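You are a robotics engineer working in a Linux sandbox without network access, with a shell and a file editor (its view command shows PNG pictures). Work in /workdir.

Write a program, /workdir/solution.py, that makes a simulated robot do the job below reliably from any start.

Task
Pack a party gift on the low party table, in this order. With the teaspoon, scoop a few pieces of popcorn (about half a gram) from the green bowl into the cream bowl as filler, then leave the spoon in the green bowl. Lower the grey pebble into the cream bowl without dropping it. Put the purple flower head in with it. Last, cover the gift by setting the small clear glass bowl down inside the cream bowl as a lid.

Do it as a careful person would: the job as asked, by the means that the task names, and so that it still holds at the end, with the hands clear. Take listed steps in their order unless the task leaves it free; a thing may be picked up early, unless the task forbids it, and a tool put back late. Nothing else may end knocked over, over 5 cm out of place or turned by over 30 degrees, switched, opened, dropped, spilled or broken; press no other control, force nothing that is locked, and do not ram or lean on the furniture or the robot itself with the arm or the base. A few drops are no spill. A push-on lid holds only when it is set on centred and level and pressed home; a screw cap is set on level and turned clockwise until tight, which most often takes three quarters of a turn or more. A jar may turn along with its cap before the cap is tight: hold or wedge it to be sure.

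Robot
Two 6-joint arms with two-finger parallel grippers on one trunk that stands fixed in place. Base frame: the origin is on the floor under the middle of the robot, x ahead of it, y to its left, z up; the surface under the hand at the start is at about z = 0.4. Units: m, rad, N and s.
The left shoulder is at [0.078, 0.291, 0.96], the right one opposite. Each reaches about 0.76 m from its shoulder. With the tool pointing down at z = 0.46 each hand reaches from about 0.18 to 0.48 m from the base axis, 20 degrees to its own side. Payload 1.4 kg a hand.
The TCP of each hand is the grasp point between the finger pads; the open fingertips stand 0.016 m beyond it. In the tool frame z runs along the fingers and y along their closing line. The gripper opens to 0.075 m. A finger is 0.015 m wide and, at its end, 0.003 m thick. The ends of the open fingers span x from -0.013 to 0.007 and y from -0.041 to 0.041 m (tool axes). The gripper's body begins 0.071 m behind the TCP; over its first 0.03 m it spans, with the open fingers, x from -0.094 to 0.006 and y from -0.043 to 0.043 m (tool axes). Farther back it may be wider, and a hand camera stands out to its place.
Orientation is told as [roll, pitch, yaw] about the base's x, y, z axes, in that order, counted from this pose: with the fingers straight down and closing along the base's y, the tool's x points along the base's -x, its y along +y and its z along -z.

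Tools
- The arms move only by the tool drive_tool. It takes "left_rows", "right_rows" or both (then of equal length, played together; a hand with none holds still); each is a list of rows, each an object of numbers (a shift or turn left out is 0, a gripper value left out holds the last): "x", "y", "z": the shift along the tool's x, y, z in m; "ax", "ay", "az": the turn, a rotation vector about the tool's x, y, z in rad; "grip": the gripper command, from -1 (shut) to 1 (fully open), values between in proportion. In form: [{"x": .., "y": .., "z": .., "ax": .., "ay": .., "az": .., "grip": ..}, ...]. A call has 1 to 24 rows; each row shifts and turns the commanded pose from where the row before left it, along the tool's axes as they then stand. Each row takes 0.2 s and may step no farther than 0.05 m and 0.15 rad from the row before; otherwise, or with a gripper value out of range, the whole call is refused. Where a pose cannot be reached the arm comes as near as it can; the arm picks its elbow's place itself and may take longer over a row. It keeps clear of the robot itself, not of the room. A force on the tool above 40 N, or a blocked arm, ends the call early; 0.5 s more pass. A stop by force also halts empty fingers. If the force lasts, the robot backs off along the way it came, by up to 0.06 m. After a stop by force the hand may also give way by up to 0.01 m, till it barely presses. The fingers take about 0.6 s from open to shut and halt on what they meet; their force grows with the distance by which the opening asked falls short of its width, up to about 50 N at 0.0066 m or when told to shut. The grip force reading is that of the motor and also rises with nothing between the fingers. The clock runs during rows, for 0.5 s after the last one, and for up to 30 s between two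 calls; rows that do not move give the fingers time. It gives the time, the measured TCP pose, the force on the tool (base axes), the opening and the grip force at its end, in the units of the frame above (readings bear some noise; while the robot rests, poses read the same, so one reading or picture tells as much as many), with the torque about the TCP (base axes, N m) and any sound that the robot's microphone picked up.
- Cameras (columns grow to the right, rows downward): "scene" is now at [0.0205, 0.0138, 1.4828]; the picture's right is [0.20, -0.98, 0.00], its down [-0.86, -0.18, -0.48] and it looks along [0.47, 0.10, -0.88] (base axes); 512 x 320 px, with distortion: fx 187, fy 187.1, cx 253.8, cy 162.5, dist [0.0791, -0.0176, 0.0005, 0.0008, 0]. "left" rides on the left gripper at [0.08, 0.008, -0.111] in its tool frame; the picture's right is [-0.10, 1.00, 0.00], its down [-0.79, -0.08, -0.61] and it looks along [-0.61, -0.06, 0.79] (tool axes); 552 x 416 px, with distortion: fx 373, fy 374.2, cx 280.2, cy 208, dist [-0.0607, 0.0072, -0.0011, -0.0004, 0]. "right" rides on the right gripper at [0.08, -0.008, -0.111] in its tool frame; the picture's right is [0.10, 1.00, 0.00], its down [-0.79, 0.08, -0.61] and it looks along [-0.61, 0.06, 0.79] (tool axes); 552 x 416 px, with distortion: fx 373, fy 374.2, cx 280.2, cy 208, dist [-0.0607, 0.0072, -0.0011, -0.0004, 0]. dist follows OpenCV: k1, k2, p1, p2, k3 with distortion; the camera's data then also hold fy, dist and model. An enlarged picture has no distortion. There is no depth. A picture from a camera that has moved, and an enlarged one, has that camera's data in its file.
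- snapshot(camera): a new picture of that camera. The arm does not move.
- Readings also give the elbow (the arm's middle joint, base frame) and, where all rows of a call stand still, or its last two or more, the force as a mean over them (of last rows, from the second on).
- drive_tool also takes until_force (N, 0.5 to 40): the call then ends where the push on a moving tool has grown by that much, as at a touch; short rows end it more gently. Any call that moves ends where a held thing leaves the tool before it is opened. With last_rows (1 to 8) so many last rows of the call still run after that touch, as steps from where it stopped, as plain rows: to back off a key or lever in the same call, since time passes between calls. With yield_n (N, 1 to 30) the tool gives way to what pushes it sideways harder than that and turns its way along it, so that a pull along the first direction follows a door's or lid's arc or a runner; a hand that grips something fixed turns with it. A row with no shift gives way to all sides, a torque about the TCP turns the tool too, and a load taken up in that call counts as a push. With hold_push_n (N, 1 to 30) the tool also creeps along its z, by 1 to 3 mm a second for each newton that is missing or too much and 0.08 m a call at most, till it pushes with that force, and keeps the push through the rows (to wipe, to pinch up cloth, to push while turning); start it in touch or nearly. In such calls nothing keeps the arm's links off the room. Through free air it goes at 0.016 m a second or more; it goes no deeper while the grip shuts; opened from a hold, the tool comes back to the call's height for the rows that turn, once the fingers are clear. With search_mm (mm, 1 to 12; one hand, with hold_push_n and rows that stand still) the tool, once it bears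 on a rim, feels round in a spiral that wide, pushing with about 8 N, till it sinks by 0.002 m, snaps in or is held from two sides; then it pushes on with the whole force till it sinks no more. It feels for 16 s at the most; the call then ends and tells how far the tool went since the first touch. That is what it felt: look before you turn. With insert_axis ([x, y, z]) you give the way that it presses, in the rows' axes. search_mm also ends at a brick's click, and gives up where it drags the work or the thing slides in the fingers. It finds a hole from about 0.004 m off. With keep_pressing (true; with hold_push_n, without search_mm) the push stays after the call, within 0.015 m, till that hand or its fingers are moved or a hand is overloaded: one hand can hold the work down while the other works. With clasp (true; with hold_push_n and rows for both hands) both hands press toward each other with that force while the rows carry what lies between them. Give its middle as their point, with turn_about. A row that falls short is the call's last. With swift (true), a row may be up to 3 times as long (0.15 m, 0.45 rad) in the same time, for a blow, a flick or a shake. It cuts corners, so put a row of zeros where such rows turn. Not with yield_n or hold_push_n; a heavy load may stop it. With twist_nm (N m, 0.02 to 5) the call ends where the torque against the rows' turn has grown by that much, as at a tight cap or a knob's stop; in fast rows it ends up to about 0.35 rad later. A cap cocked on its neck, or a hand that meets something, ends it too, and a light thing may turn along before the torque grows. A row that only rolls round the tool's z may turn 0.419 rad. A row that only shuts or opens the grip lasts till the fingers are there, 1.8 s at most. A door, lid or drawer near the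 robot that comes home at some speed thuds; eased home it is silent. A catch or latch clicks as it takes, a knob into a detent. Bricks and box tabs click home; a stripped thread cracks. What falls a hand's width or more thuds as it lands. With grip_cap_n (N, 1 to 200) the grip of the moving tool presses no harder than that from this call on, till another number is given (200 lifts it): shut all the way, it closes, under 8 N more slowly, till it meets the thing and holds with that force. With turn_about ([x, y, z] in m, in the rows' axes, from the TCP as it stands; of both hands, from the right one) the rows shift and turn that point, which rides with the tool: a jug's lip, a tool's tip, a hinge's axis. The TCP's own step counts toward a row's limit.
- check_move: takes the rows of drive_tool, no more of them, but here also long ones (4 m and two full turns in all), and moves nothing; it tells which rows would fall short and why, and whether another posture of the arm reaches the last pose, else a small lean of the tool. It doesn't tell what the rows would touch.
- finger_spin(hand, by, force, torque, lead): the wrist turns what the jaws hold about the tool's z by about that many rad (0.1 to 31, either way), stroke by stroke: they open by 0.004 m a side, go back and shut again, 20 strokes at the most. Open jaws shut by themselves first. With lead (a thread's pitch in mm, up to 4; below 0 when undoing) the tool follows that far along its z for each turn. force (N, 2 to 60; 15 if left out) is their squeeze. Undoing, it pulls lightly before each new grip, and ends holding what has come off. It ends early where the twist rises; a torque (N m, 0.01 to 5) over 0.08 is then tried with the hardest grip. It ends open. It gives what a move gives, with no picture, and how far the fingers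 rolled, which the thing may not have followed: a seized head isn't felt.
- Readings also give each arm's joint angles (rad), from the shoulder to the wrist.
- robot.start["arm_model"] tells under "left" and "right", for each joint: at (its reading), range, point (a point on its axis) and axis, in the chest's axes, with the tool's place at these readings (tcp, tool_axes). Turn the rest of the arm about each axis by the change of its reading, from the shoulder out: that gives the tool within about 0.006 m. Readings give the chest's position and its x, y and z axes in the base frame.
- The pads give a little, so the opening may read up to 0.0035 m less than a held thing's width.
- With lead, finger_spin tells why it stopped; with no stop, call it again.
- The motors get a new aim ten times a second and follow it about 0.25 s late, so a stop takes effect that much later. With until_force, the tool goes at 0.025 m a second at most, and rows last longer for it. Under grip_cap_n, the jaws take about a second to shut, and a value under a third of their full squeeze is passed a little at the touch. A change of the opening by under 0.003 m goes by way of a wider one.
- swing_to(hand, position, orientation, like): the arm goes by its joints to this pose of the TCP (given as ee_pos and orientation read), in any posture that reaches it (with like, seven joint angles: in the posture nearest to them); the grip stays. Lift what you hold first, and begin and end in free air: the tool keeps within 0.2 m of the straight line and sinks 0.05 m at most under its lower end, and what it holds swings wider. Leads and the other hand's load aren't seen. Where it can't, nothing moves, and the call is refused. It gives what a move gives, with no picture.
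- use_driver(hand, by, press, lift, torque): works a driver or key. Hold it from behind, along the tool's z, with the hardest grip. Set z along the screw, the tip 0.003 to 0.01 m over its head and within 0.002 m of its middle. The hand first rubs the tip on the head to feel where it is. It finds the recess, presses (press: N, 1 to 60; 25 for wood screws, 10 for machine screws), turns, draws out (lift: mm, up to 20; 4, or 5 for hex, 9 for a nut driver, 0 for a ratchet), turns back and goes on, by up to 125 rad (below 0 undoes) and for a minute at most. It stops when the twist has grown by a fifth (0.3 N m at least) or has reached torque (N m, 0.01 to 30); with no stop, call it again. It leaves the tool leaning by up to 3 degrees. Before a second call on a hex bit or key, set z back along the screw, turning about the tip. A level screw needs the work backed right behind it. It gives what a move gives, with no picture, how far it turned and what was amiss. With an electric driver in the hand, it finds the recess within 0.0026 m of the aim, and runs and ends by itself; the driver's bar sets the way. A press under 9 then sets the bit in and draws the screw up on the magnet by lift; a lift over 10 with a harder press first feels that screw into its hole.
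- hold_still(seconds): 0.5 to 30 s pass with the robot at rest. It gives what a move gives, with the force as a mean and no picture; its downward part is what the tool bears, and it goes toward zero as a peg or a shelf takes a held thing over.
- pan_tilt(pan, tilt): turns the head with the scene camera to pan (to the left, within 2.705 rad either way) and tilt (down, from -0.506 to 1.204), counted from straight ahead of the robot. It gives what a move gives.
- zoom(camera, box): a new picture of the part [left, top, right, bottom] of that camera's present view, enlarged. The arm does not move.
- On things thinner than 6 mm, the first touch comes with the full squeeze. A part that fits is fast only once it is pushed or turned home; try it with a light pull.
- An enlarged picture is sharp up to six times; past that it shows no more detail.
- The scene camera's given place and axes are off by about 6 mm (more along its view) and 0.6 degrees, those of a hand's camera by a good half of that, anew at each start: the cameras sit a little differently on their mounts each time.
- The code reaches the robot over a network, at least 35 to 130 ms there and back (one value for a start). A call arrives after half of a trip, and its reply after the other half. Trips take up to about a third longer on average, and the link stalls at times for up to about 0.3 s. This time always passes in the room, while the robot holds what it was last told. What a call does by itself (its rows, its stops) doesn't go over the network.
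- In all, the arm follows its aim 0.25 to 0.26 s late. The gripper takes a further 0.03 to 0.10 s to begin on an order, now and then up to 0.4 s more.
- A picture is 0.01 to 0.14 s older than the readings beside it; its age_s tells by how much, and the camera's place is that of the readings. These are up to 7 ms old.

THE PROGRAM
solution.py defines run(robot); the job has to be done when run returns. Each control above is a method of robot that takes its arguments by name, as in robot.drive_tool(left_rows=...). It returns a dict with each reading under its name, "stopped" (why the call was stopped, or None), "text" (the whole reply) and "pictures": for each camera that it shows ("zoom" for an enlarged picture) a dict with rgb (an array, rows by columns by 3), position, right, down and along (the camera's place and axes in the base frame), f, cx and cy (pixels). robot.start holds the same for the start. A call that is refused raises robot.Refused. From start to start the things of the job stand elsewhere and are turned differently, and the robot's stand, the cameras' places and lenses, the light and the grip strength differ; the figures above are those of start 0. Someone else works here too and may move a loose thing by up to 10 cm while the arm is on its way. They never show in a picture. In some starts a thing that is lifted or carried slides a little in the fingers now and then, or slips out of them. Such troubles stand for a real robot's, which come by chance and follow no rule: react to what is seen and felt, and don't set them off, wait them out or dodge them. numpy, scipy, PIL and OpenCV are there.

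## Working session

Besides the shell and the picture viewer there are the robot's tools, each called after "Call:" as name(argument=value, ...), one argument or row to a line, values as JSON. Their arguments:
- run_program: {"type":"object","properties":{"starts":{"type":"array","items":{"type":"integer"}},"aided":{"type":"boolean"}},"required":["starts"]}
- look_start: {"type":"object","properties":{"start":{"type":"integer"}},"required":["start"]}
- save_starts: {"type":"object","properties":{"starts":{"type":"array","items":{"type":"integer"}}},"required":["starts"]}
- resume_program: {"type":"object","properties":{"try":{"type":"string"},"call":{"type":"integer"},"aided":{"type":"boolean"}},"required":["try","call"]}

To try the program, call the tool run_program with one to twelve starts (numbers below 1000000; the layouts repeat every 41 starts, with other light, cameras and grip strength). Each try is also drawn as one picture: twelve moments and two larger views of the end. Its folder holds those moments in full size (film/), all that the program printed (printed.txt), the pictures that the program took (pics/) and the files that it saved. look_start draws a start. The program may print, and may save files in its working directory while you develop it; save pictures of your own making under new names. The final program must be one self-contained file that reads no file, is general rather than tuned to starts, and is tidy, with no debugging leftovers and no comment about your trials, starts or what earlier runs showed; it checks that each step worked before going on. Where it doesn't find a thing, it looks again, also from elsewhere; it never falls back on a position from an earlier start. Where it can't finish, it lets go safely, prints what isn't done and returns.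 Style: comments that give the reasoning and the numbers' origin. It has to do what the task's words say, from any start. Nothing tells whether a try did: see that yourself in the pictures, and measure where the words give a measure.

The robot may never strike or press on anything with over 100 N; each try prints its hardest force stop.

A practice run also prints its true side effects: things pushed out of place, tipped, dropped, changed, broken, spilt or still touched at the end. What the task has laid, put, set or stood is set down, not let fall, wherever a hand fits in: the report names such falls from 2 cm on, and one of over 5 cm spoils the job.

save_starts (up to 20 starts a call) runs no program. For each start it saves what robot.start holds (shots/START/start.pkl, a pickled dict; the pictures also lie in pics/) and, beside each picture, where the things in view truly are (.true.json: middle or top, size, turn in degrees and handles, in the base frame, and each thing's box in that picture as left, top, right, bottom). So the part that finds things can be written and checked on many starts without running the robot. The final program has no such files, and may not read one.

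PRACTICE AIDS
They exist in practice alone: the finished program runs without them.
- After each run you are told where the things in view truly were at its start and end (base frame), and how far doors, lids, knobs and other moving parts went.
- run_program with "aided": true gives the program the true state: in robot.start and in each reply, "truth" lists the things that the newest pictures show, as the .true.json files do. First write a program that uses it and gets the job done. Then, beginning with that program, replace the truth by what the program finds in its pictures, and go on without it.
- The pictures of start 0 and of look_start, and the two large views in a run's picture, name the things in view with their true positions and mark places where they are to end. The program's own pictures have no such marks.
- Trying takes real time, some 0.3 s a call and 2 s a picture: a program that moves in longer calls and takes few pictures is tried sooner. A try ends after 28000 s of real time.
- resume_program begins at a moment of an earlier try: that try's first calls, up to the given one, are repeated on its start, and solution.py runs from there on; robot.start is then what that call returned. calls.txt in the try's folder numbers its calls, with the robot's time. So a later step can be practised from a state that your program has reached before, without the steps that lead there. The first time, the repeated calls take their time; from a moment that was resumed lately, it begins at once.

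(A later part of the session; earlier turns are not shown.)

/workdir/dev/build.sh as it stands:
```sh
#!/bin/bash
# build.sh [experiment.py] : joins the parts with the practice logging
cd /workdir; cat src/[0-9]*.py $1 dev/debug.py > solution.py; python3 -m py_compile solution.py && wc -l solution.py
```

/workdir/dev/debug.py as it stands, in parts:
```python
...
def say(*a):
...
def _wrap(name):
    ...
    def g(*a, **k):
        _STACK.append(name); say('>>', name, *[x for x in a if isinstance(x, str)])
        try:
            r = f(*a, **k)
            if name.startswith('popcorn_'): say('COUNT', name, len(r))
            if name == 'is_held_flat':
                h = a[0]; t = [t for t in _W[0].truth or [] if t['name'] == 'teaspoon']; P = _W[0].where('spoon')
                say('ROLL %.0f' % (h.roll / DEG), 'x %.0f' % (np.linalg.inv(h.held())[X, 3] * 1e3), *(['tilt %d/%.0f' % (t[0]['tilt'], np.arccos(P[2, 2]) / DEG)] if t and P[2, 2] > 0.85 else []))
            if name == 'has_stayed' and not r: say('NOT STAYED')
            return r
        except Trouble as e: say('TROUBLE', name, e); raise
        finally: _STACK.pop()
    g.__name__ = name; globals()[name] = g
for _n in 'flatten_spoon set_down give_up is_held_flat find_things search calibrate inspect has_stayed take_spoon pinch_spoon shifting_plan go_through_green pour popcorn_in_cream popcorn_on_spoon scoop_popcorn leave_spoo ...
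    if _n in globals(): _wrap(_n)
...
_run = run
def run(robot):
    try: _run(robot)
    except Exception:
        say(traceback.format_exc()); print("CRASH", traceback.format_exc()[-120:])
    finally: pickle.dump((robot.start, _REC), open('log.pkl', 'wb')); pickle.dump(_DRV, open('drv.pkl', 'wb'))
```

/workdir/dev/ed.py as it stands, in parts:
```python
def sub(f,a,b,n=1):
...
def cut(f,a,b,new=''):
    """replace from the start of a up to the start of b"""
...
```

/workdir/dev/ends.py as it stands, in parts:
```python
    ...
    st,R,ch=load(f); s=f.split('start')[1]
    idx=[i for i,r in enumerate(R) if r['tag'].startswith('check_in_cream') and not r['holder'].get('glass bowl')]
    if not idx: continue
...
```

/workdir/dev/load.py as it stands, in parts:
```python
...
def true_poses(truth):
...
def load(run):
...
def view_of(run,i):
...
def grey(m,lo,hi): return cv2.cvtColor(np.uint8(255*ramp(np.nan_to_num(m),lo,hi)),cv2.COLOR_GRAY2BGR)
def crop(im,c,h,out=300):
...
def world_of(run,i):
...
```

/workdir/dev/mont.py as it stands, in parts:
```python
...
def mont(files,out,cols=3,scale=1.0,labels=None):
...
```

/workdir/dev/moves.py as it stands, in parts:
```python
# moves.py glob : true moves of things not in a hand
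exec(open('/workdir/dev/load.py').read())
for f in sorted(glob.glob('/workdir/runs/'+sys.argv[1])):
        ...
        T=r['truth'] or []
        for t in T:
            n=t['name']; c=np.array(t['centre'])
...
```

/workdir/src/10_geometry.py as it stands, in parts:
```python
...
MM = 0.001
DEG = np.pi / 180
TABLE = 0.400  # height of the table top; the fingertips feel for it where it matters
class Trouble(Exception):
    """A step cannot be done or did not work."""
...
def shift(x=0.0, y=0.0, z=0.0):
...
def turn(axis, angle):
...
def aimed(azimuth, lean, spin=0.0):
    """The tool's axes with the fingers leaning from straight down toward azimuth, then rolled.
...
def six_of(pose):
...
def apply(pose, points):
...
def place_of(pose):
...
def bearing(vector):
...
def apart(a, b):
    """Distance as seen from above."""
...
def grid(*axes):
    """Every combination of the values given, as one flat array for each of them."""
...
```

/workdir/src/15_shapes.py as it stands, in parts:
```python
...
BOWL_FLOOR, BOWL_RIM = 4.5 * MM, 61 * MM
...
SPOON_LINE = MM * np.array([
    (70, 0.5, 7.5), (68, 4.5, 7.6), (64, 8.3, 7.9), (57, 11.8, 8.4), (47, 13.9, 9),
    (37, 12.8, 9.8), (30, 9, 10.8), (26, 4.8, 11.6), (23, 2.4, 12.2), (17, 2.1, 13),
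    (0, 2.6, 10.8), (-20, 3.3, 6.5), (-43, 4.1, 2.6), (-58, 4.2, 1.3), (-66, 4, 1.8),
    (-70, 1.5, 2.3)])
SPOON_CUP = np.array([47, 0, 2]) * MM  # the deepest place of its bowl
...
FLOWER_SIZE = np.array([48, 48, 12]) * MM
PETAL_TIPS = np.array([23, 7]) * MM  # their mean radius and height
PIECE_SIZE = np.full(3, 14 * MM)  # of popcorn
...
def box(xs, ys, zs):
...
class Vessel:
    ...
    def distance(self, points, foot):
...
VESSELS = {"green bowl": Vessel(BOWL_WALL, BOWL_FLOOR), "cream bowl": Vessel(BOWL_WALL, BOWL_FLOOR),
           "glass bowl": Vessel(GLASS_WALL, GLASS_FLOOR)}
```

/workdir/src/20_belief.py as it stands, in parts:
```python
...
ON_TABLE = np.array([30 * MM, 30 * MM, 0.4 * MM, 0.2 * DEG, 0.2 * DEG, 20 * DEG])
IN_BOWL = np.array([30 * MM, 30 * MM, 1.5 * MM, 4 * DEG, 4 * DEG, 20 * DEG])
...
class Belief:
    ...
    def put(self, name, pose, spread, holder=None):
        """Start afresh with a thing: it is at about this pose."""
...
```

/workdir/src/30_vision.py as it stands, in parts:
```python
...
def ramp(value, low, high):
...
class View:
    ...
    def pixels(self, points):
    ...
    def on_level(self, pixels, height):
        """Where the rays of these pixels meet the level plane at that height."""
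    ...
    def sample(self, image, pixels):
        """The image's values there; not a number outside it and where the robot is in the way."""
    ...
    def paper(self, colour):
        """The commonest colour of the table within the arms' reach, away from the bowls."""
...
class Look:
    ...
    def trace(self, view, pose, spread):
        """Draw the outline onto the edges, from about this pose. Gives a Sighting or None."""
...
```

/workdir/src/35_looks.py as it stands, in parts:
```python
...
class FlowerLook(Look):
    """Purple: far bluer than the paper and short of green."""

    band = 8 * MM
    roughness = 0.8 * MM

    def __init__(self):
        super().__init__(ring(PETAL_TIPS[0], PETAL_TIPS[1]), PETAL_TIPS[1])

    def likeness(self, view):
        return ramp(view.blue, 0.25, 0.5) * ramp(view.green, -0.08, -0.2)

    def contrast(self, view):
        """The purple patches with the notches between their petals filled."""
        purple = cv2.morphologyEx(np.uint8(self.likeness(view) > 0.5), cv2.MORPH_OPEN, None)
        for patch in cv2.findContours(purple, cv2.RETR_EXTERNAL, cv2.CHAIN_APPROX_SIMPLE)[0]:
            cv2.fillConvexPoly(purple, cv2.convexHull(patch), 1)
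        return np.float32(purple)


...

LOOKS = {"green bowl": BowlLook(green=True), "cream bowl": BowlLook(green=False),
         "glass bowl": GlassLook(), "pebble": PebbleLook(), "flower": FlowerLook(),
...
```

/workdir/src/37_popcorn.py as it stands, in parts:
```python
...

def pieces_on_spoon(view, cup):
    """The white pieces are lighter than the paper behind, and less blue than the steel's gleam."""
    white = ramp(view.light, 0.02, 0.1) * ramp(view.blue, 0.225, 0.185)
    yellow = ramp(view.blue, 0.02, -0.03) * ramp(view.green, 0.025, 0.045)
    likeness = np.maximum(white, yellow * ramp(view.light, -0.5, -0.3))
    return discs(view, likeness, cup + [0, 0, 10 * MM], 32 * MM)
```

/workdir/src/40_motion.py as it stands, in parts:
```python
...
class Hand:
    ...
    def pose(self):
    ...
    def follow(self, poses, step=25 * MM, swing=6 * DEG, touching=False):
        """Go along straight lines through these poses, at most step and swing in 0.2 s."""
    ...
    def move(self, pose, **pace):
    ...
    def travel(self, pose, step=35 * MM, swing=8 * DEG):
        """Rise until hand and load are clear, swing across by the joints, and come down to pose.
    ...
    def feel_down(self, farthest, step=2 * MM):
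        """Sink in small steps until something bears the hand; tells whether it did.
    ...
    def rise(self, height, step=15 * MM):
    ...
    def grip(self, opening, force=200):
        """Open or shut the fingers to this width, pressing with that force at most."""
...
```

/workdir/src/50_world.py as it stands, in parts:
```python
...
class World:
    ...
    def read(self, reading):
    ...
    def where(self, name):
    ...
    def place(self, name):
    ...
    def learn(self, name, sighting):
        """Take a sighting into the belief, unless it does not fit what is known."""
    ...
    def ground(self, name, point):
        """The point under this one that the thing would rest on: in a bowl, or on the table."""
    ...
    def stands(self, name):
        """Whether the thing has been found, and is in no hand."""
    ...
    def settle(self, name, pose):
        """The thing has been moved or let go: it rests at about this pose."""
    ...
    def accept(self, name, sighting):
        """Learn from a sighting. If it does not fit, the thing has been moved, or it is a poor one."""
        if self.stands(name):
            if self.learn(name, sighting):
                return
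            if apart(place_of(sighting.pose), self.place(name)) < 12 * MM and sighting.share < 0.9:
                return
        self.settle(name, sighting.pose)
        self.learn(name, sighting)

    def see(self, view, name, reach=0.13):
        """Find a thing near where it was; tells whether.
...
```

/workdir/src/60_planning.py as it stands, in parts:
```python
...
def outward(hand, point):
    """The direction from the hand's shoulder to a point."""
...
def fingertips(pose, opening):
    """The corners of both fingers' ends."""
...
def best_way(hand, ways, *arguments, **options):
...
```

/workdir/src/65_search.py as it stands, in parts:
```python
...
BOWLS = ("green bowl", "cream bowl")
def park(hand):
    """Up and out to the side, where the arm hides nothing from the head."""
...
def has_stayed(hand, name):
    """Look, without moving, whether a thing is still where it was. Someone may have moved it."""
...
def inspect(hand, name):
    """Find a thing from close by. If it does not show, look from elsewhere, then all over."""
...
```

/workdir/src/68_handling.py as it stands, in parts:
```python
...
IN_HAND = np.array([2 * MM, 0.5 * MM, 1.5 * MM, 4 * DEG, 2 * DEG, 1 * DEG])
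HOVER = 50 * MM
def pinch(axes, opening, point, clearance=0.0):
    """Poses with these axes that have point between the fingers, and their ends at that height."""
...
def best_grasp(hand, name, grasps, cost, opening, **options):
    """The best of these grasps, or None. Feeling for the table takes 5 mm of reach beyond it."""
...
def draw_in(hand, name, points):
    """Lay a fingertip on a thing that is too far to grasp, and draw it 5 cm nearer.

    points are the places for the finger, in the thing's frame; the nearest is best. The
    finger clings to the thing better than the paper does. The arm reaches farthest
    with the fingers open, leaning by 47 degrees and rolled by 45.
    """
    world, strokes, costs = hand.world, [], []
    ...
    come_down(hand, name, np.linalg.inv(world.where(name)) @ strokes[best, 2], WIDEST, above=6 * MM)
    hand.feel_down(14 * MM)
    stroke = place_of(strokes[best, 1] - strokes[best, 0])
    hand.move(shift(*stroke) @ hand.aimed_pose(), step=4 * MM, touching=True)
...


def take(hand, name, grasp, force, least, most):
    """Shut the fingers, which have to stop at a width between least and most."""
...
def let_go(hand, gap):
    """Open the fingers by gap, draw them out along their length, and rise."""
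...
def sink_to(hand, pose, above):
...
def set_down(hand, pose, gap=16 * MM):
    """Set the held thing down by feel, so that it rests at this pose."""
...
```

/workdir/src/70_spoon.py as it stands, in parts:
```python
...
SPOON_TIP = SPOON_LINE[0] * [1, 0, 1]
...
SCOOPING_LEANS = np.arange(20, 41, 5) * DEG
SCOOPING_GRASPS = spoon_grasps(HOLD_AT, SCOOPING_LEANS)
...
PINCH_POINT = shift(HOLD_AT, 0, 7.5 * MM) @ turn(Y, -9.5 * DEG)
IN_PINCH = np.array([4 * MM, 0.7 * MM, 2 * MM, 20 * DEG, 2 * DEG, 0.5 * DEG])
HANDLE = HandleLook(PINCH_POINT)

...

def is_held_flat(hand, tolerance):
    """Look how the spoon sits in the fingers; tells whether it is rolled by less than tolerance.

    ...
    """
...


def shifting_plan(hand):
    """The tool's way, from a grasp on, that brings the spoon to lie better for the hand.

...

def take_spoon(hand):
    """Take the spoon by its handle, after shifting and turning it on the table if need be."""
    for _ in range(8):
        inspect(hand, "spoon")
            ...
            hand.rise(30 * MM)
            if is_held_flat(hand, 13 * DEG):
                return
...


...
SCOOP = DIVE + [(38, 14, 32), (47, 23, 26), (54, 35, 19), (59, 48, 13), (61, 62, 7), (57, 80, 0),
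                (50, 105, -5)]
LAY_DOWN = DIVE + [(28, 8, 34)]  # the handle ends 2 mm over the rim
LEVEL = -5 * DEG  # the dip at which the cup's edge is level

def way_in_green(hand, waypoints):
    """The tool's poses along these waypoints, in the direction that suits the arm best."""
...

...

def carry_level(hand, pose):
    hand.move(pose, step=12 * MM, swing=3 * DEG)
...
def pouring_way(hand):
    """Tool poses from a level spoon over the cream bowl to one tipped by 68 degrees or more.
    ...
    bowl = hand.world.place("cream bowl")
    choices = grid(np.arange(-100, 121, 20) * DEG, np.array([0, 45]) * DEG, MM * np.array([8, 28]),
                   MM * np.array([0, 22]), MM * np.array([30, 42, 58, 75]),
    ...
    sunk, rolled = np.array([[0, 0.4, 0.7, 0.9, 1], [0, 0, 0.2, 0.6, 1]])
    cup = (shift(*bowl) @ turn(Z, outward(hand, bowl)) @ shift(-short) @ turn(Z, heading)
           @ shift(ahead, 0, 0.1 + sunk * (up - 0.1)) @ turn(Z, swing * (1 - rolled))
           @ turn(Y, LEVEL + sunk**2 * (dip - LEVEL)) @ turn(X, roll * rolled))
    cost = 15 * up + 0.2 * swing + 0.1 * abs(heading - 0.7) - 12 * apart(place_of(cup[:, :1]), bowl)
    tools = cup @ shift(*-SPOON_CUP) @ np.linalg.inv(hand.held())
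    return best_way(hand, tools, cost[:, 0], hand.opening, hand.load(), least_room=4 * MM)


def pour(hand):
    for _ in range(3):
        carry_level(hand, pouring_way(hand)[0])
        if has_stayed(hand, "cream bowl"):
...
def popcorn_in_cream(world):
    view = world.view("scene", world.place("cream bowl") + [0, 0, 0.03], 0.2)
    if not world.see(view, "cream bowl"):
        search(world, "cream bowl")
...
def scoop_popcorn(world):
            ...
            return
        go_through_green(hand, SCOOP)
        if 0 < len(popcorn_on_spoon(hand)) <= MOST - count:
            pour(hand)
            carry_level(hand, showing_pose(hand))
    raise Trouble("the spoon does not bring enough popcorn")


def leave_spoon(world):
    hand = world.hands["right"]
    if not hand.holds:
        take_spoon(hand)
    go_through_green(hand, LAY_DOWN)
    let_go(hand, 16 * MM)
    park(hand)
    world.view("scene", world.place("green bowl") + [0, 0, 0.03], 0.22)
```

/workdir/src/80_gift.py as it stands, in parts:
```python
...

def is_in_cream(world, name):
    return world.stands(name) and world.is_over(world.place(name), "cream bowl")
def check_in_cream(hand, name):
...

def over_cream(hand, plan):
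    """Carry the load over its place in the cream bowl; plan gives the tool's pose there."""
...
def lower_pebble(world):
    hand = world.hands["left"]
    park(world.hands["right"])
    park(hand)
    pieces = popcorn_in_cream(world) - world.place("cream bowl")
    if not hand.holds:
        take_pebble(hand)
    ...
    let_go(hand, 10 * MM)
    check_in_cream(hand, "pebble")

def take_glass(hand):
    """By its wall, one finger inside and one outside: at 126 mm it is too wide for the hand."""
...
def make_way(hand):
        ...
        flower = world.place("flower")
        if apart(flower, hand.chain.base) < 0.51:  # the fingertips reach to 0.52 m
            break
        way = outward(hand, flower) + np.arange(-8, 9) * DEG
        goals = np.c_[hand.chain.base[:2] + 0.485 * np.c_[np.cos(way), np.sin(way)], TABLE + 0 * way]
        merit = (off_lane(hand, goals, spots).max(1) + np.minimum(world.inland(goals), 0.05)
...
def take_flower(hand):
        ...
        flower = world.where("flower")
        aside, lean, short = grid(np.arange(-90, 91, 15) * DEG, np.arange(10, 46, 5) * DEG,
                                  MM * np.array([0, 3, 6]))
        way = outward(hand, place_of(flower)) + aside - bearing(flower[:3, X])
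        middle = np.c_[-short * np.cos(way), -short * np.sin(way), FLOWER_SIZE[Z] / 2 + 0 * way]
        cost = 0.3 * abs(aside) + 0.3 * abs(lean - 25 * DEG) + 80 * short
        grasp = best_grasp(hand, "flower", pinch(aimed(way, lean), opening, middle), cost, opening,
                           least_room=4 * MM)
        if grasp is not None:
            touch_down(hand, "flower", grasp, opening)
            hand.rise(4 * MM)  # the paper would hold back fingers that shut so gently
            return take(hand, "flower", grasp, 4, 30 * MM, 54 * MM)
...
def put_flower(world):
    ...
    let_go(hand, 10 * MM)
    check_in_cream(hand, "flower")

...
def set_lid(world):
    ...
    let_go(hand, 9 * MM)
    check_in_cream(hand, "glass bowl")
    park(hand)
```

```bash
cd /workdir; sed -i "s/        for t in T:/        for t in [t for t in T if 'brush' not in t['name']]:/" dev/moves.py; cat dev/ed.py; cat > /tmp/e.py <<'E'
exec(open('/workdir/dev/ed.py').read())
sub('50_world',"""        self.settle(name, sighting.pose)
        self.learn(name, sighting)
""","""        # One view tells the direction of a thing far better than its distance.
        view, point = sighting.view, place_of(sighting.pose)
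        foot = view.on_level(view.pixels(point[None]), self.ground(name, point)[Z])[0]
        self.settle(name, shift(*foot - point) @ sighting.pose)
        self.learn(name, sighting)
""")
sub('35_looks',"""    band = 8 * MM
    roughness = 0.8 * MM""","""    band = 8 * MM
    roughness = 1.5 * MM""")
sub('15_shapes',"np.array([23, 7]) * MM","np.array([23.5, 7]) * MM")
sub('80_gift',"    hand.feel_down(14 * MM)\n    hand.move(shift(*goal","    hand.feel_down(26 * MM)\n    hand.move(shift(*goal")
sub('80_gift',"""        aside, lean, short = grid(np.arange(-90, 91, 15) * DEG, np.arange(10, 46, 5) * DEG,
                                  MM * np.array([0, 3, 6]))
        way = outward(hand, place_of(flower)) + aside - bearing(flower[:3, X])
        middle = np.c_[-short * np.cos(way), -short * np.sin(way), FLOWER_SIZE[Z] / 2 + 0 * way]
        cost = 0.3 * abs(aside) + 0.3 * abs(lean - 25 * DEG) + 80 * short
        grasp = best_grasp(hand, "flower", pinch(aimed(way, lean), opening, middle), cost, opening,
                           least_room=4 * MM)
""","""        aside, lean = grid(np.arange(-90, 91, 15) * DEG, np.arange(10, 46, 5) * DEG)
        way = outward(hand, place_of(flower)) + aside - bearing(flower[:3, X])
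        # Leaning fingers reach past its middle; pinched behind that, it would squirt away.
        grasps = turn(Z, way) @ shift(7 * MM * np.tan(lean)) @ pinch(
            aimed(0.0, lean), opening, FLOWER_SIZE * [0, 0, 0.5])
        grasp = best_grasp(hand, "flower", grasps, 0.3 * abs(aside) + 0.3 * abs(lean - 25 * DEG),
                           opening, least_room=4 * MM)
""")
E
python3 /tmp/e.py; sed -n 1,166p src/10_geometry.py | grep -n "^def \|^[A-Z_]* = \|^class " 
```

```text
def sub(f,a,b,n=1):
    f='/workdir/src/'+f if '/' not in f else f
    s=open(f).read(); assert a in s,(f,a); open(f,'w').write(s.replace(a,b,n))
def cut(f,a,b,new=''):
    """replace from the start of a up to the start of b"""
    f='/workdir/src/'+f if '/' not in f else f
    s=open(f).read(); i=s.index(a); j=s.index(b,i+1) if b else len(s); open(f,'w').write(s[:i]+new+s[j:])
9:MM = 0.001
10:DEG = np.pi / 180
11:TABLE = 0.400  # height of the table top; the fingertips feel for it where it matters
14:class Trouble(Exception):
23:DOWN = np.diag([-1.0, 1.0, -1.0, 1.0])  # the tool's axes at roll = pitch = yaw = 0
26:def shift(x=0.0, y=0.0, z=0.0):
33:def turn(axis, angle):
42:def aimed(azimuth, lean, spin=0.0):
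50:def nudge(six):
58:def six_of(pose):
62:def apply(pose, points):
66:def place_of(pose):
70:def bearing(vector):
74:def wrap(angle):
78:def apart(a, b):
83:def grid(*axes):
88:def between(a, b, step, swing):
96:def ring(radius, height, count=48):
103:JOINTS = [0, 1, 3, 4, 5, 6]  # the readings hold seven angles, of which the third is idle
106:class Chain:Traceback (most recent call last):
  File "/tmp/e.py", line 2, in <module>
    sub('50_world',"""        self.settle(name, sighting.pose)
    ~~~^^^^^^^^^^^^^^^^^^^^^^^^^^^^^^^^^^^^^^^^^^^^^^^^^^^^^^^
            self.learn(name, sighting)
            ^^^^^^^^^^^^^^^^^^^^^^^^^^
    ...<4 lines>...
            self.learn(name, sighting)
            ^^^^^^^^^^^^^^^^^^^^^^^^^^
    """)
    ^^^^
  File "<string>", line 3, in sub
FileNotFoundError: [Errno 2] No such file or directory: '/workdir/src/50_world'
```

```bash
cd /workdir; sed -i "s#f='/workdir/src/'+f if '/' not in f else f#f='/workdir/src/'+f.removesuffix('.py')+'.py' if '/' not in f else f#" dev/ed.py; python3 /tmp/e.py; cat > /tmp/a.py <<'E'
exec(open('/workdir/dev/load.py').read())
for f,i in (('025_start4',47),('025_start0',37),('025_start8',46)):
    w=world_of(f,i); hand=w.hands['left']
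    opening=68*MM; o=[]
    for r in np.arange(0.44,0.53,0.005):
        flower=shift(hand.chain.base[0]+r*np.cos(-0.2),hand.chain.base[1]+r*np.sin(-0.2),TABLE)
        w.belief.put('flower',flower,ON_TABLE)
        aside, lean = grid(np.arange(-90, 91, 15) * DEG, np.arange(10, 46, 5) * DEG)
        way = outward(hand, place_of(flower)) + aside - bearing(flower[:3, X])
        grasps = turn(Z, way) @ shift(7 * MM * np.tan(lean)) @ pinch(aimed(0.0, lean), opening, FLOWER_SIZE * [0, 0, 0.5])
        g=best_grasp(hand,'flower',grasps,0.3 * abs(aside) + 0.3 * abs(lean - 25 * DEG),opening,ignore=list(VESSELS))
        o.append('%.3f:%s'%(r,'-' if g is None else '%.0f'%(np.arccos(-g[2,2])/DEG)))
    print(*o)
E
python3 /tmp/a.py
```

```text
0.440:25 0.445:25 0.450:25 0.455:25 0.460:25 0.465:25 0.470:25 0.475:25 0.480:30 0.485:30 0.490:35 0.495:35 0.500:35 0.505:40 0.510:- 0.515:- 0.520:- 0.525:- 0.530:-
0.440:25 0.445:25 0.450:25 0.455:25 0.460:25 0.465:25 0.470:25 0.475:25 0.480:30 0.485:30 0.490:35 0.495:35 0.500:35 0.505:40 0.510:40 0.515:- 0.520:- 0.525:- 0.530:-
0.440:25 0.445:25 0.450:25 0.455:25 0.460:25 0.465:25 0.470:25 0.475:25 0.480:30 0.485:30 0.490:30 0.495:35 0.500:35 0.505:40 0.510:40 0.515:- 0.520:- 0.525:- 0.530:-
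```

```bash
cd /workdir; cat > /tmp/a.py <<'E'
exec(open('/workdir/dev/load.py').read())
for f in sorted(glob.glob('/workdir/runs/025_start*')):
    st,R,ch=load(f); D=pickle.load(open(f+'/drv.pkl','rb'))
    for a,j,r in D:
        if a.get('grip_cap_n')==4 and a['left_rows'][0]['grip']==-1:
            i=max(i for i,x in enumerate(R) if x['t']<r['time_s'] and x['cam']=='left'); w=world_of(f,i); v=view_of(f,i); v.belief=w.belief; w.see(v,'flower'); w.joints=j
            P=w.hands['left'].pose(); c=w.place('flower')+[0,0,0.006]; tips=fingertips(P,0.068)
            fw=P[:3,Z]*[1,1,0]; fw/=np.linalg.norm(fw)
            print(f[-7:],r['time_s'],'lean %.0f'%(np.arccos(-P[2,2])/DEG),'finger end fore/aft of middle',np.round(np.sort((tips-c)@fw*1e3)[[0,-1]],1),'low %.1f'%((tips[:,Z].min()-TABLE)*1e3),'side %.1f'%((place_of(P)-c)@P[:3,Y]*1e3),'w',r['left_grip_width'],r['left_ft_force'])
E
python3 /tmp/a.py
```

```text
_start0 292.8 lean 28 finger end fore/aft of middle [-10.8   0.8] low -2.4 side 1.5 w 0.0441 [3.8, -0.1, -0.2]
_start1 438.9 lean 29 finger end fore/aft of middle [-6.4  5. ] low -4.6 side 0.6 w 0.0449 [0.1, -0.3, 0.3]
_start3 339.6 lean 26 finger end fore/aft of middle [ 6.9 20.1] low 4.1 side -5.1 w 0.0442 [-2.6, -0.2, 1.7]
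_start4 380.5 lean 33 finger end fore/aft of middle [-6.6  4.6] low 0.6 side 0.8 w 0.0 [-0.1, -0.5, -1.6]
_start4 413.7 lean 42 finger end fore/aft of middle [-7.5  3. ] low 1.5 side -0.1 w 0.0 [0.3, 0.3, -0.9]
_start4 450.5 lean 42 finger end fore/aft of middle [-14.1  -3.7] low -4.4 side 3.8 w 0.0 [2.6, -1.6, -5.8]
_start5 388.3 lean 29 finger end fore/aft of middle [-5.4  6.1] low -1.7 side -2.0 w 0.0462 [3.9, -0.1, 0.3]
_start6 477.7 lean 34 finger end fore/aft of middle [-7.6  3.9] low -2.3 side 0.8 w 0.0447 [0.8, -1.3, -0.6]
_start8 365.4 lean 35 finger end fore/aft of middle [-7.4  3.7] low -0.7 side -1.9 w 0.044 [-2.3, 0.2, 2.6]
```

```bash
cd /workdir; cat > /tmp/e.py <<'E'
exec(open('/workdir/dev/ed.py').read())
sub('80_gift',"        # Leaning fingers reach past its middle; pinched behind that, it would squirt away.\n","        # It is the low, rear corner of a leaning finger that has to meet the flower's middle.\n")
sub('80_gift',"hand.rise(4 * MM)  # the paper","hand.rise(2 * MM)  # the paper")
sub('80_gift',"< 0.51:  # the fingertips reach to 0.52 m","< 0.5:  # the arm can grasp it up to 0.505 m")
sub('80_gift',"0.485 * np.c_","0.48 * np.c_")
cut('70_spoon','def way_in_green','def carry_level','''def way_in_green(hand, waypoints, heap=None):
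    """The tool's poses along these waypoints, in the direction that suits the arm best.

    The pieces do not roll back into the lane that a scoop has cleared. So heap, a view of
    the bowl, is used to take a full one.
    """
    bowl = hand.world.place("green bowl")
    heading, roll, aside = (a[:, None] for a in grid(
        np.arange(-120, 121, 10) * DEG, np.arange(-24, 25, 12) * DEG, MM * np.array([-10, 0, 10])))
    ahead, up, dip = (np.array(waypoints) * [MM, MM, DEG]).T
    lane = shift(*bowl) @ turn(Z, outward(hand, bowl) + heading) @ shift(0, aside)
    spoon = (lane @ shift(ahead, 0, up) @ turn(Y, dip) @ turn(X, roll * np.maximum(dip, 0) / dip[0])
             @ shift(*-SPOON_TIP))
    cost = (0.1 * abs(heading - 0.8) + abs(roll) + 15 * abs(aside))[:, 0]
    if heap:
        swept = apply(lane[:, 0], box(range(0, 41, 4), range(-10, 11, 4), [15]))
        cost -= 2 * np.nan_to_num(heap.sample(popcorn_in_green(heap), heap.pixels(swept))).mean(-1)
    return best_way(hand, spoon @ np.linalg.inv(hand.held()), cost, hand.opening)


def go_through_green(hand, waypoints, heap=None):
    hand.travel(way_in_green(hand, waypoints, heap)[0])
    if not has_stayed(hand, "green bowl"):
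        raise Trouble("the green bowl is not where it was")
    look_at_hold(hand)
    way = way_in_green(hand, waypoints, heap)
    hand.follow(way[:2], step=10 * MM)
    hand.settle(way[1])
    hand.follow(way[2:], step=4 * MM, swing=2.5 * DEG, touching=True)


''')
cut('70_spoon','def is_held_flat','def shifting_plan','''def look_at_hold(hand):
    """Look how the spoon sits in the fingers, and give the angle by which it is rolled.

    The handle's end curves up, so a roll bends its outline; over bare paper that tells the
    roll to 5 degrees. The end's place tells how far the spoon has slid along.
    """
    world = hand.world
    start = world.where("spoon") @ PINCH_POINT
    sighting = HANDLE.trace(world.view(hand.side), start, IN_PINCH)
    if not sighting or sighting.share * sighting.shown < 0.4:
        return 0.0
    slide, _, _, roll, _, _ = six_of(np.linalg.inv(start) @ sighting.pose)
    held = hand.held() @ PINCH_POINT @ shift(slide) @ np.linalg.inv(PINCH_POINT)
    world.belief.put("spoon", held, IN_HAND, hand.side)
    return abs(roll)


''')
sub('70_spoon',"if is_held_flat(hand, 13 * DEG):","if look_at_hold(hand) < 13 * DEG and hand.opening > FLAT_PINCH:")
sub('70_spoon',"HANDLE = HandleLook","FLAT_PINCH = 4.9 * MM  # the fingers read 5.4-6 mm on a flat handle, and less as it rolls\nHANDLE = HandleLook")
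sub('70_spoon',"""    cup = (shift(*bowl) @ turn(Z, outward(hand, bowl)) @ shift(-short) @ turn(Z, heading)
           @ shift(ahead, 0, 0.1 + sunk * (up - 0.1)) @ turn(Z, swing * (1 - rolled))
           @ turn(Y, LEVEL + sunk**2 * (dip - LEVEL)) @ turn(X, roll * rolled))
    cost = 15 * up + 0.2 * swing + 0.1 * abs(heading - 0.7) - 12 * apart(place_of(cup[:, :1]), bowl)
    tools = cup @ shift(*-SPOON_CUP) @ np.linalg.inv(hand.held())
    return best_way(hand, tools, cost[:, 0], hand.opening, hand.load(), least_room=4 * MM)
""","""    cup = (shift(*bowl) @ turn(Z, outward(hand, bowl)) @ shift(-short) @ turn(Z, heading)
           @ shift(ahead - 20 * MM * (1 - sunk**2), 0, 0.1 + sunk * (up - 0.1))
           @ turn(Z, swing * (1 - rolled)) @ turn(Y, LEVEL + sunk**2 * (dip - LEVEL))
           @ turn(X, roll * rolled))
    # Pieces may ride on the very edge of the cup. The bowl's rim is at 66 mm, and would catch them.
    riders = apart(apply(cup, box([-15, 25], [-17, 17], [14])), bowl).max((1, 2))
    cost = (15 * up + 0.2 * swing + 0.1 * abs(heading - 0.7))[:, 0] - 10 * apart(
        place_of(cup[:, -1]), bowl) + 200 * np.maximum(riders - 46 * MM, 0)
    tools = cup @ shift(*-SPOON_CUP) @ np.linalg.inv(hand.held())
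    return best_way(hand, tools, cost, hand.opening, hand.load(), least_room=4 * MM)
""")
sub('70_spoon',"MM * np.array([8, 28]),","MM * np.array([8, 20, 32]),")
sub('70_spoon',"""        go_through_green(hand, SCOOP)
""","""        if hand.opening < FLAT_PINCH:
            break
        go_through_green(hand, SCOOP, world.view("scene", world.place("green bowl"), 0.2))
""")
sub('70_spoon',"""    raise Trouble("the spoon does not bring enough popcorn")""","""    set_down(hand, hand.source)  # to be taken afresh
    raise Trouble("the spoon does not bring enough popcorn")""")
sub('37_popcorn',"def pieces_on_spoon",'''def popcorn_in_green(view):
    """How much each pixel looks like popcorn and not like the green glaze, which is 0.55 blue."""
    return ramp(view.blue, 0.4, 0.25)


def pieces_on_spoon''')
s=open('/workdir/dev/debug.py').read()
s=s.replace("name == 'is_held_flat'","name == 'look_at_hold'").replace("(h.roll / DEG)","(r / DEG)").replace("give_up is_held_flat","give_up look_at_hold")
open('/workdir/dev/debug.py','w').write(s)
E
python3 /tmp/e.py; cat > /tmp/a.py <<'E'
exec(open('/workdir/dev/load.py').read())
ims=[];lab=[]
for f in sorted(glob.glob('/workdir/runs/025_start*')):
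    st,R,ch=load(f)
    I=[i for i,r in enumerate(R) if r['tag']=='scoop_popcorn/popcorn_in_cream']
    i=I[min(2,len(I)-1)]; w=world_of(f,i); v=view_of(f,i); v.belief=w.belief; h=w.hands['right']
    t=time.time(); way=pouring_way(h); t=time.time()-t
    cup=way@h.held()@shift(*SPOON_CUP); b=w.place('cream bowl')
    print(f[-7:],'%.1fs'%t,'riders',apart(apply(cup, box([-15, 25], [-17, 17], [14])), b).max(1)*1e3,'cup',(place_of(cup[-1])-b)*1e3)
    g=w.place('green bowl'); E=[]
    for hp in (None,v):
        way=way_in_green(h,SCOOP,hp)@h.held(); E.append(v.pixels(apply(way[2:7],SPOON_TIP[None])[:,0]))
    im=v.rgb[...,::-1].copy(); cv2.polylines(im,[np.int32(E[0])],False,(255,0,0)); cv2.polylines(im,[np.int32(E[1])],False,(0,0,255))
    c=v.pixels((g+[0,0,.03])[None])[0]; ims+=[crop(im,c,100,190),crop(grey(popcorn_in_green(v),0,1),c,100,190)]; lab+=[f[-7:],'']
mont(ims,'/tmp/m.png',8,1,lab)
E
python3 /tmp/a.py
```

```text
_start0 0.2s riders [43.76 41.06 39.68 45.42 44.74] cup [  0.64 -21.06  42.  ]
_start1 0.3s riders [43.76 40.72 38.95 44.48 42.97] cup [  3.01 -20.86  42.  ]
_start3 0.2s riders [32.9  28.47 31.56 37.46 40.87] cup [-1.54  7.85 30.  ]
_start4 0.3s riders [43.76 41.06 39.68 45.42 44.74] cup [  1.87 -20.99  42.  ]
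_start5 0.4s riders [34.9  31.67 39.04 40.93 46.28] cup [13.4  -2.33 42.  ]
_start6 0.4s riders [34.9  31.9  39.02 40.44 45.43] cup [13.33 -2.66 42.  ]
_start7 0.2s riders [42.52 37.9  36.09 38.57 40.02] cup [  5.31 -13.48  42.  ]
_start8 0.2s riders [45.39 41.67 39.14 41.04 40.02] cup [  3.12 -14.15  42.  ]
```

View /tmp/m.png

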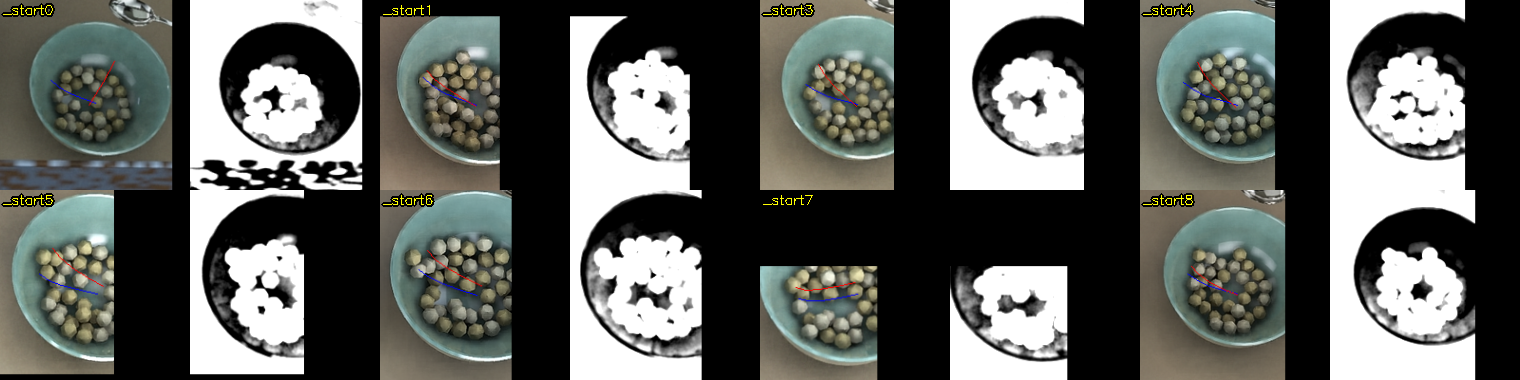

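```bash
cd /workdir; sed -i 's/return ramp(view.blue, 0.4, 0.25)/return ramp(view.blue, 0.3, 0.2)/' src/37_popcorn.py; sed -i 's/cost = (0.1 \* abs(heading - 0.8)/cost = (0.2 * abs(heading - 0.8)/' src/70_spoon.py; cat > /tmp/a.py <<'E'
exec(open('/workdir/dev/load.py').read())
ims=[];lab=[];ims2=[]
for f in sorted(glob.glob('/workdir/runs/025_start*')):
    st,R,ch=load(f)
    for i,r in enumerate(R):
        if r['tag']=='leave_spoon':
            w=world_of(f,i); v=view_of(f,i); c=v.pixels((w.place('green bowl')+[0,0,.04])[None])[0]
            ims.append(crop(v.rgb[...,::-1],c,150,250)); lab.append(f[-7:])
            t=[t for t in r['truth'] if 'spoon' in t['name']][0]; print(f[-7:],(np.array(t['centre'])-w.place('green bowl'))*1e3,t['yaw'],t['tilt'],'%.0f'%(bearing(w.where('spoon')[:3,X])/DEG))
        if r['tag']=='':
            w=world_of(f,i); v=view_of(f,i); c=v.pixels((w.place('cream bowl')+[0,0,.04])[None])[0]
            ims2.append(crop(v.rgb[...,::-1],c,120,250))
mont(ims[:6]+ims2,'/tmp/m.png',6,1,lab[:6]+['']*6)
E
python3 /tmp/a.py
```

```text
_start0 [ -2.25 -22.24  42.04] 66.0 33 67
_start1 [ -4.01 -38.55  48.08] 66.0 32 68
_start3 [-15.36 -40.35  43.72] 73.0 35 74
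_start4 [ -3.68 -19.86  45.52] 72.0 33 70
_start5 [-11.81 -32.37  43.82] 76.0 35 76
_start6 [  2.31 -28.01  46.04] 68.0 33 71
_start8 [-13.93 -26.67  42.73] 70.0 35 71
```

View /tmp/m.png

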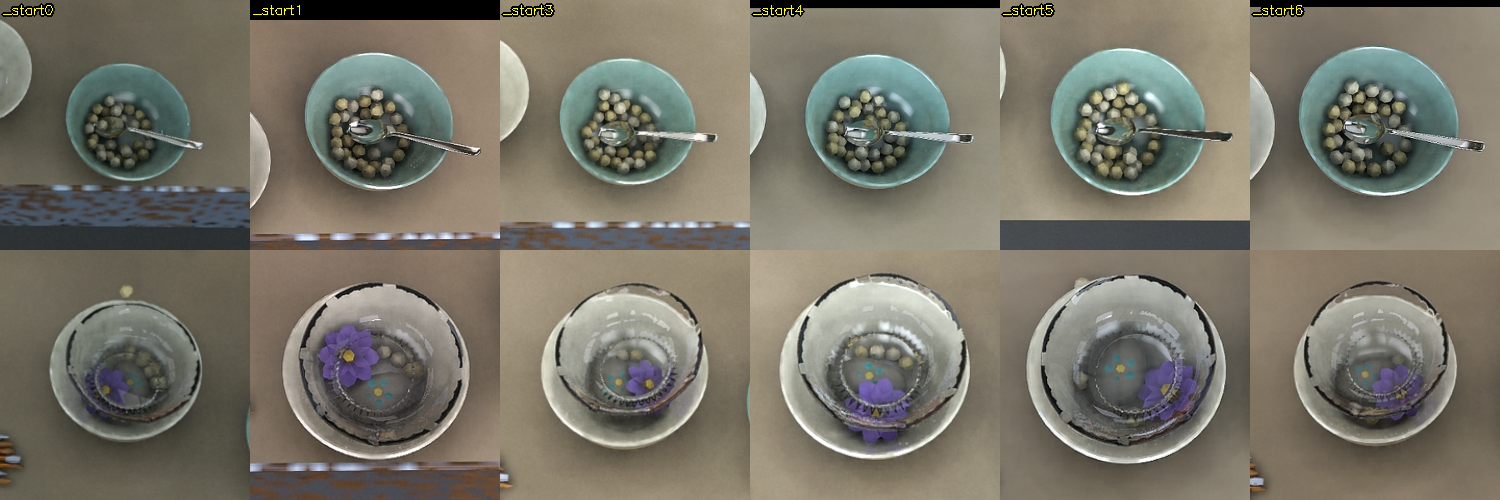

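```bash
cd /workdir; cat > /tmp/e.py <<'E'
exec(open('/workdir/dev/ed.py').read())
sub('35_looks',"LOOKS = {",'''def spoon_on_rim(view, bowl):
    """The pose of a spoon that lies in the bowl with its handle over the rim, or None.

    The handle is a streak of glints and dark lines across the smooth glaze and paper.
    A spoon with its cup on the bowl's floor dips by 33 degrees.
    """
    side, skew, out = grid(np.arange(0, 360, 1.5) * DEG, np.arange(-21, 22, 3) * DEG,
                           np.arange(15, 51, 5) * MM)
    poses = (shift(*bowl) @ turn(Z, side) @ shift(-69 * MM, 0, BOWL_RIM) @ turn(Z, skew)
             @ turn(Y, 33 * DEG) @ shift(SPOON_LINE[0, X] - out))
    along = np.arange(-78, -9, 4) * MM
    line = np.c_[along, 0 * along, np.interp(along, SPOON_LINE[::-1, X], SPOON_LINE[::-1, Z])]
    rough = ramp(view.texture, 0.015, 0.05)
    left, middle, right = (view.sample(rough, view.pixels(apply(poses, line + [0, y * MM, 0])))
                           for y in (-11, 0, 11))
    streak = np.nan_to_num(middle - np.maximum(left, right))
    scores = np.mean(streak * np.sign(along - SPOON_LINE[-1, X] + 2 * MM), axis=1)
    return poses[scores.argmax()] if scores.max() > 0.35 else None


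LOOKS = {''')
E
python3 /tmp/e.py; cat > /tmp/a.py <<'E'
exec(open('/workdir/dev/load.py').read())
import inspect as I
src=open('/workdir/src/35_looks.py').read(); src=src[src.index('def spoon_on_rim'):src.index('LOOKS = {')].replace('return poses[scores.argmax()] if scores.max() > 0.35 else None','return poses[scores.argmax()],scores.max()'); exec(src)
ims=[];lab=[]
for f in sorted(glob.glob('/workdir/runs/025_start*')):
    st,R,ch=load(f); neg=[]
    for i,r in enumerate(R):
        if r['tag']=='leave_spoon':
            w=world_of(f,i); v=view_of(f,i); t0=time.time(); P,s=spoon_on_rim(v,w.place('green bowl'))
            t=[t for t in r['truth'] if 'spoon' in t['name']][0]; T=true_poses(r['truth']); off=place_of(T['green bowl'])-w.place('green bowl') if 'green bowl' in T else 0
            print(f[-7:],'%.2f %.1fs'%(s,time.time()-t0),(np.array(t['centre'])-off-apply(P,np.array([[0,0,.007]]))[0])*1e3,t['yaw'],'%.0f'%(bearing(P[:3,X])/DEG),end=' ')
        if r['tag']=='find_things/search' and r['cam']=='scene' or r['tag']=='lower_pebble/popcorn_in_cream':
            w=world_of(f,max(i,8)); v=view_of(f,i); v.belief=w.belief
            for b in BOWLS if r['t']<20 else BOWLS[1:]: neg.append(spoon_on_rim(v,w.place(b))[1])
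    print('neg %.2f'%max(neg))
E
python3 /tmp/a.py
```

```text
_start0 0.67 0.5s [ 0.82  1.77 -0.36] 66.0 64 neg 0.18
_start1 0.76 0.4s [-3.99  0.48  0.19] 66.0 63 neg 0.15
_start3 0.73 0.4s [ 4.22 -2.69 -1.09] 73.0 80 neg 0.14
_start4 0.79 0.2s [ 2.79 -2.07  0.91] 72.0 74 neg 0.14
_start5 0.82 0.5s [ 1.3  -2.64 -1.09] 76.0 79 neg 0.16
_start6 0.79 0.5s [ 3.79 -3.07  0.91] 68.0 74 neg 0.18
neg 0.22
_start8 0.67 0.3s [-1.47  2.29 -2.09] 70.0 66 neg 0.27
```

```bash
cd /workdir; cat > /tmp/e.py <<'E'
exec(open('/workdir/dev/ed.py').read())
sub('35_looks',"scores.max() > 0.35","scores.max() > 0.45")
sub('35_looks',"    scores = np.mean(streak","    scores = np.mean(streak")
sub('70_spoon','''def take_spoon(hand):
    """Take the spoon by its handle, after shifting and turning it on the table if need be."""
''','''def has_spoon(world, bowl):
    """Look with the head whether the spoon lies in this bowl."""
    if "spoon" not in world.handled or not world.stands("spoon"):
        return False
    park(world.hands["right"])
    view = world.view("scene", world.place(bowl) + [0, 0, 0.04], 0.24)
    pose = spoon_on_rim(view, world.place(bowl)) if world.see(view, bowl) else None
    if pose is not None:
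        world.belief.put("spoon", pose, IN_BOWL)
    return pose is not None


def lift_out_spoon(hand):
    """Take the spoon out of a bowl into which it has slipped."""
    opening = 20 * MM
    grasp = best_grasp(hand, "spoon", SCOOPING_GRASPS, abs(SCOOPING_LEANS - 30 * DEG), opening,
                       least_room=-2 * MM)
    if grasp is None:
        raise Trouble("the spoon lies out of reach in a bowl")
    goal, source = hand.world.where("spoon") @ grasp, hand.source
    hand.grip(opening)
    hand.travel(shift(z=HOVER) @ goal)
    sink_to(hand, goal, above=0)
    take(hand, "spoon", grasp, 200, 1.5 * MM, 14 * MM)
    hand.source = source  # its place on the table
    hand.rise(HOVER, step=8 * MM)


def take_spoon(hand):
    """Take the spoon by its handle, after shifting and turning it on the table if need be."""
    if any(has_spoon(hand.world, bowl) for bowl in BOWLS):
        return lift_out_spoon(hand)
''')
cut('70_spoon','def leave_spoon',None,'''def leave_spoon(world):
    hand = world.hands["right"]
    if has_spoon(world, "green bowl"):
        return
    if not hand.holds:
        take_spoon(hand)
    go_through_green(hand, LAY_DOWN)
    let_go(hand, 16 * MM)
    if not has_spoon(world, "green bowl"):
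        raise Trouble("the spoon is not in the green bowl")
''')
cut('80_gift','def is_in_cream','def over_cream','''def is_in_cream(hand, name, within=55 * MM):
    """Look from close by whether a thing has been left in the cream bowl, that near its middle."""
    world = hand.world
    if name not in world.handled or not world.stands(name):
        return False
    inspect(hand, name)
    return apart(world.place(name), world.place("cream bowl")) < within


''')
sub('80_gift','''    check_in_cream(hand, "pebble")''','''    if not is_in_cream(hand, "pebble"):
        raise Trouble("the pebble is not in the cream bowl")''')
sub('80_gift','''    hand = world.hands["left"]
    park(hand)
    pieces''','''    hand = world.hands["left"]
    if is_in_cream(hand, "flower"):
        return
    park(hand)
    pieces''')
sub('80_gift','''    check_in_cream(hand, "flower")''','''    if not is_in_cream(hand, "flower"):
        raise Trouble("the flower is not in the cream bowl")''')
sub('80_gift','''    check_in_cream(hand, "glass bowl")
''','''    if not is_in_cream(hand, "glass bowl", within=20 * MM):
        raise Trouble("the glass bowl is not inside the cream bowl")
''')
sub('80_gift','''    hand = world.hands["left"]
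    if not hand.holds:
        take_glass(hand)
''','''    hand = world.hands["left"]
    if not hand.holds:
        take_glass(hand)
''')
sub('90_run','''    world.view("scene", world.place("cream bowl") + [0, 0, 0.03], 0.2)
''','')
s=open('/workdir/dev/debug.py').read()
s=s.replace("check_in_cream","is_in_cream has_spoon lift_out_spoon")
s=s.replace("""    try: _run(robot)
""","""    try:
        _run(robot); w = _W[0]; w.tag = 'END'; w.view("scene", w.place("cream bowl") + [0, 0, 0.03], 0.3)
""")
s=s.replace("            if name == 'has_stayed' and not r","            if name == 'flower_place':\n                P = r @ a[0].held(); say('PLAN flower r %.0f tilt %.0f z %.0f' % (apart(place_of(P), _W[0].place('cream bowl')) * 1e3, np.arccos(P[2, 2]) / DEG, P[2, 3] * 1e3 - 400), (place_of(P) - _W[0].place('cream bowl')) * 1e3)\n            if name == 'has_stayed' and not r")
s=s.replace("'flatten_spoon set_down","'flower_place flatten_spoon set_down")
open('/workdir/dev/debug.py','w').write(s)
E
python3 /tmp/e.py; grep -n "glass" runs/025_start[0135]/log.txt | grep learn | awk -F: '{l[$1]=$0} END{for(k in l) print l[k]}' | cut -c1-170; sed -i "s/check_in_cream/is_in_cream/" dev/ends.py; dev/build.sh
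```

```text
runs/025_start5/log.txt:490: 439.3   learn glass bowl ok shown 0.63 share 0.83 d [-4.4  3.1 11.8] [ 0.8  2.3 -0.6] -> [404.7  27.9 439.3] -30
runs/025_start3/log.txt:482: 404.8   learn glass bowl ok shown 0.74 share 0.75 d [-0.5  2.8  9.7] [-3.7  2.7 -1.5] -> [449.2  36.7 437.2] -32
runs/025_start1/log.txt:561: 485.2   learn glass bowl ok shown 0.69 share 0.92 d [-5.5  6.6  6.9] [ 8.9 -4.4 33.2] -> [366.6 -14.  434.4] -7
runs/025_start0/log.txt:412: 339.6   learn glass bowl ok shown 0.71 share 0.76 d [-13.8   2.2  11.3] [2.7 8.  0.6] -> [428.  -20.2 438.8] -20
2240 solution.py
```

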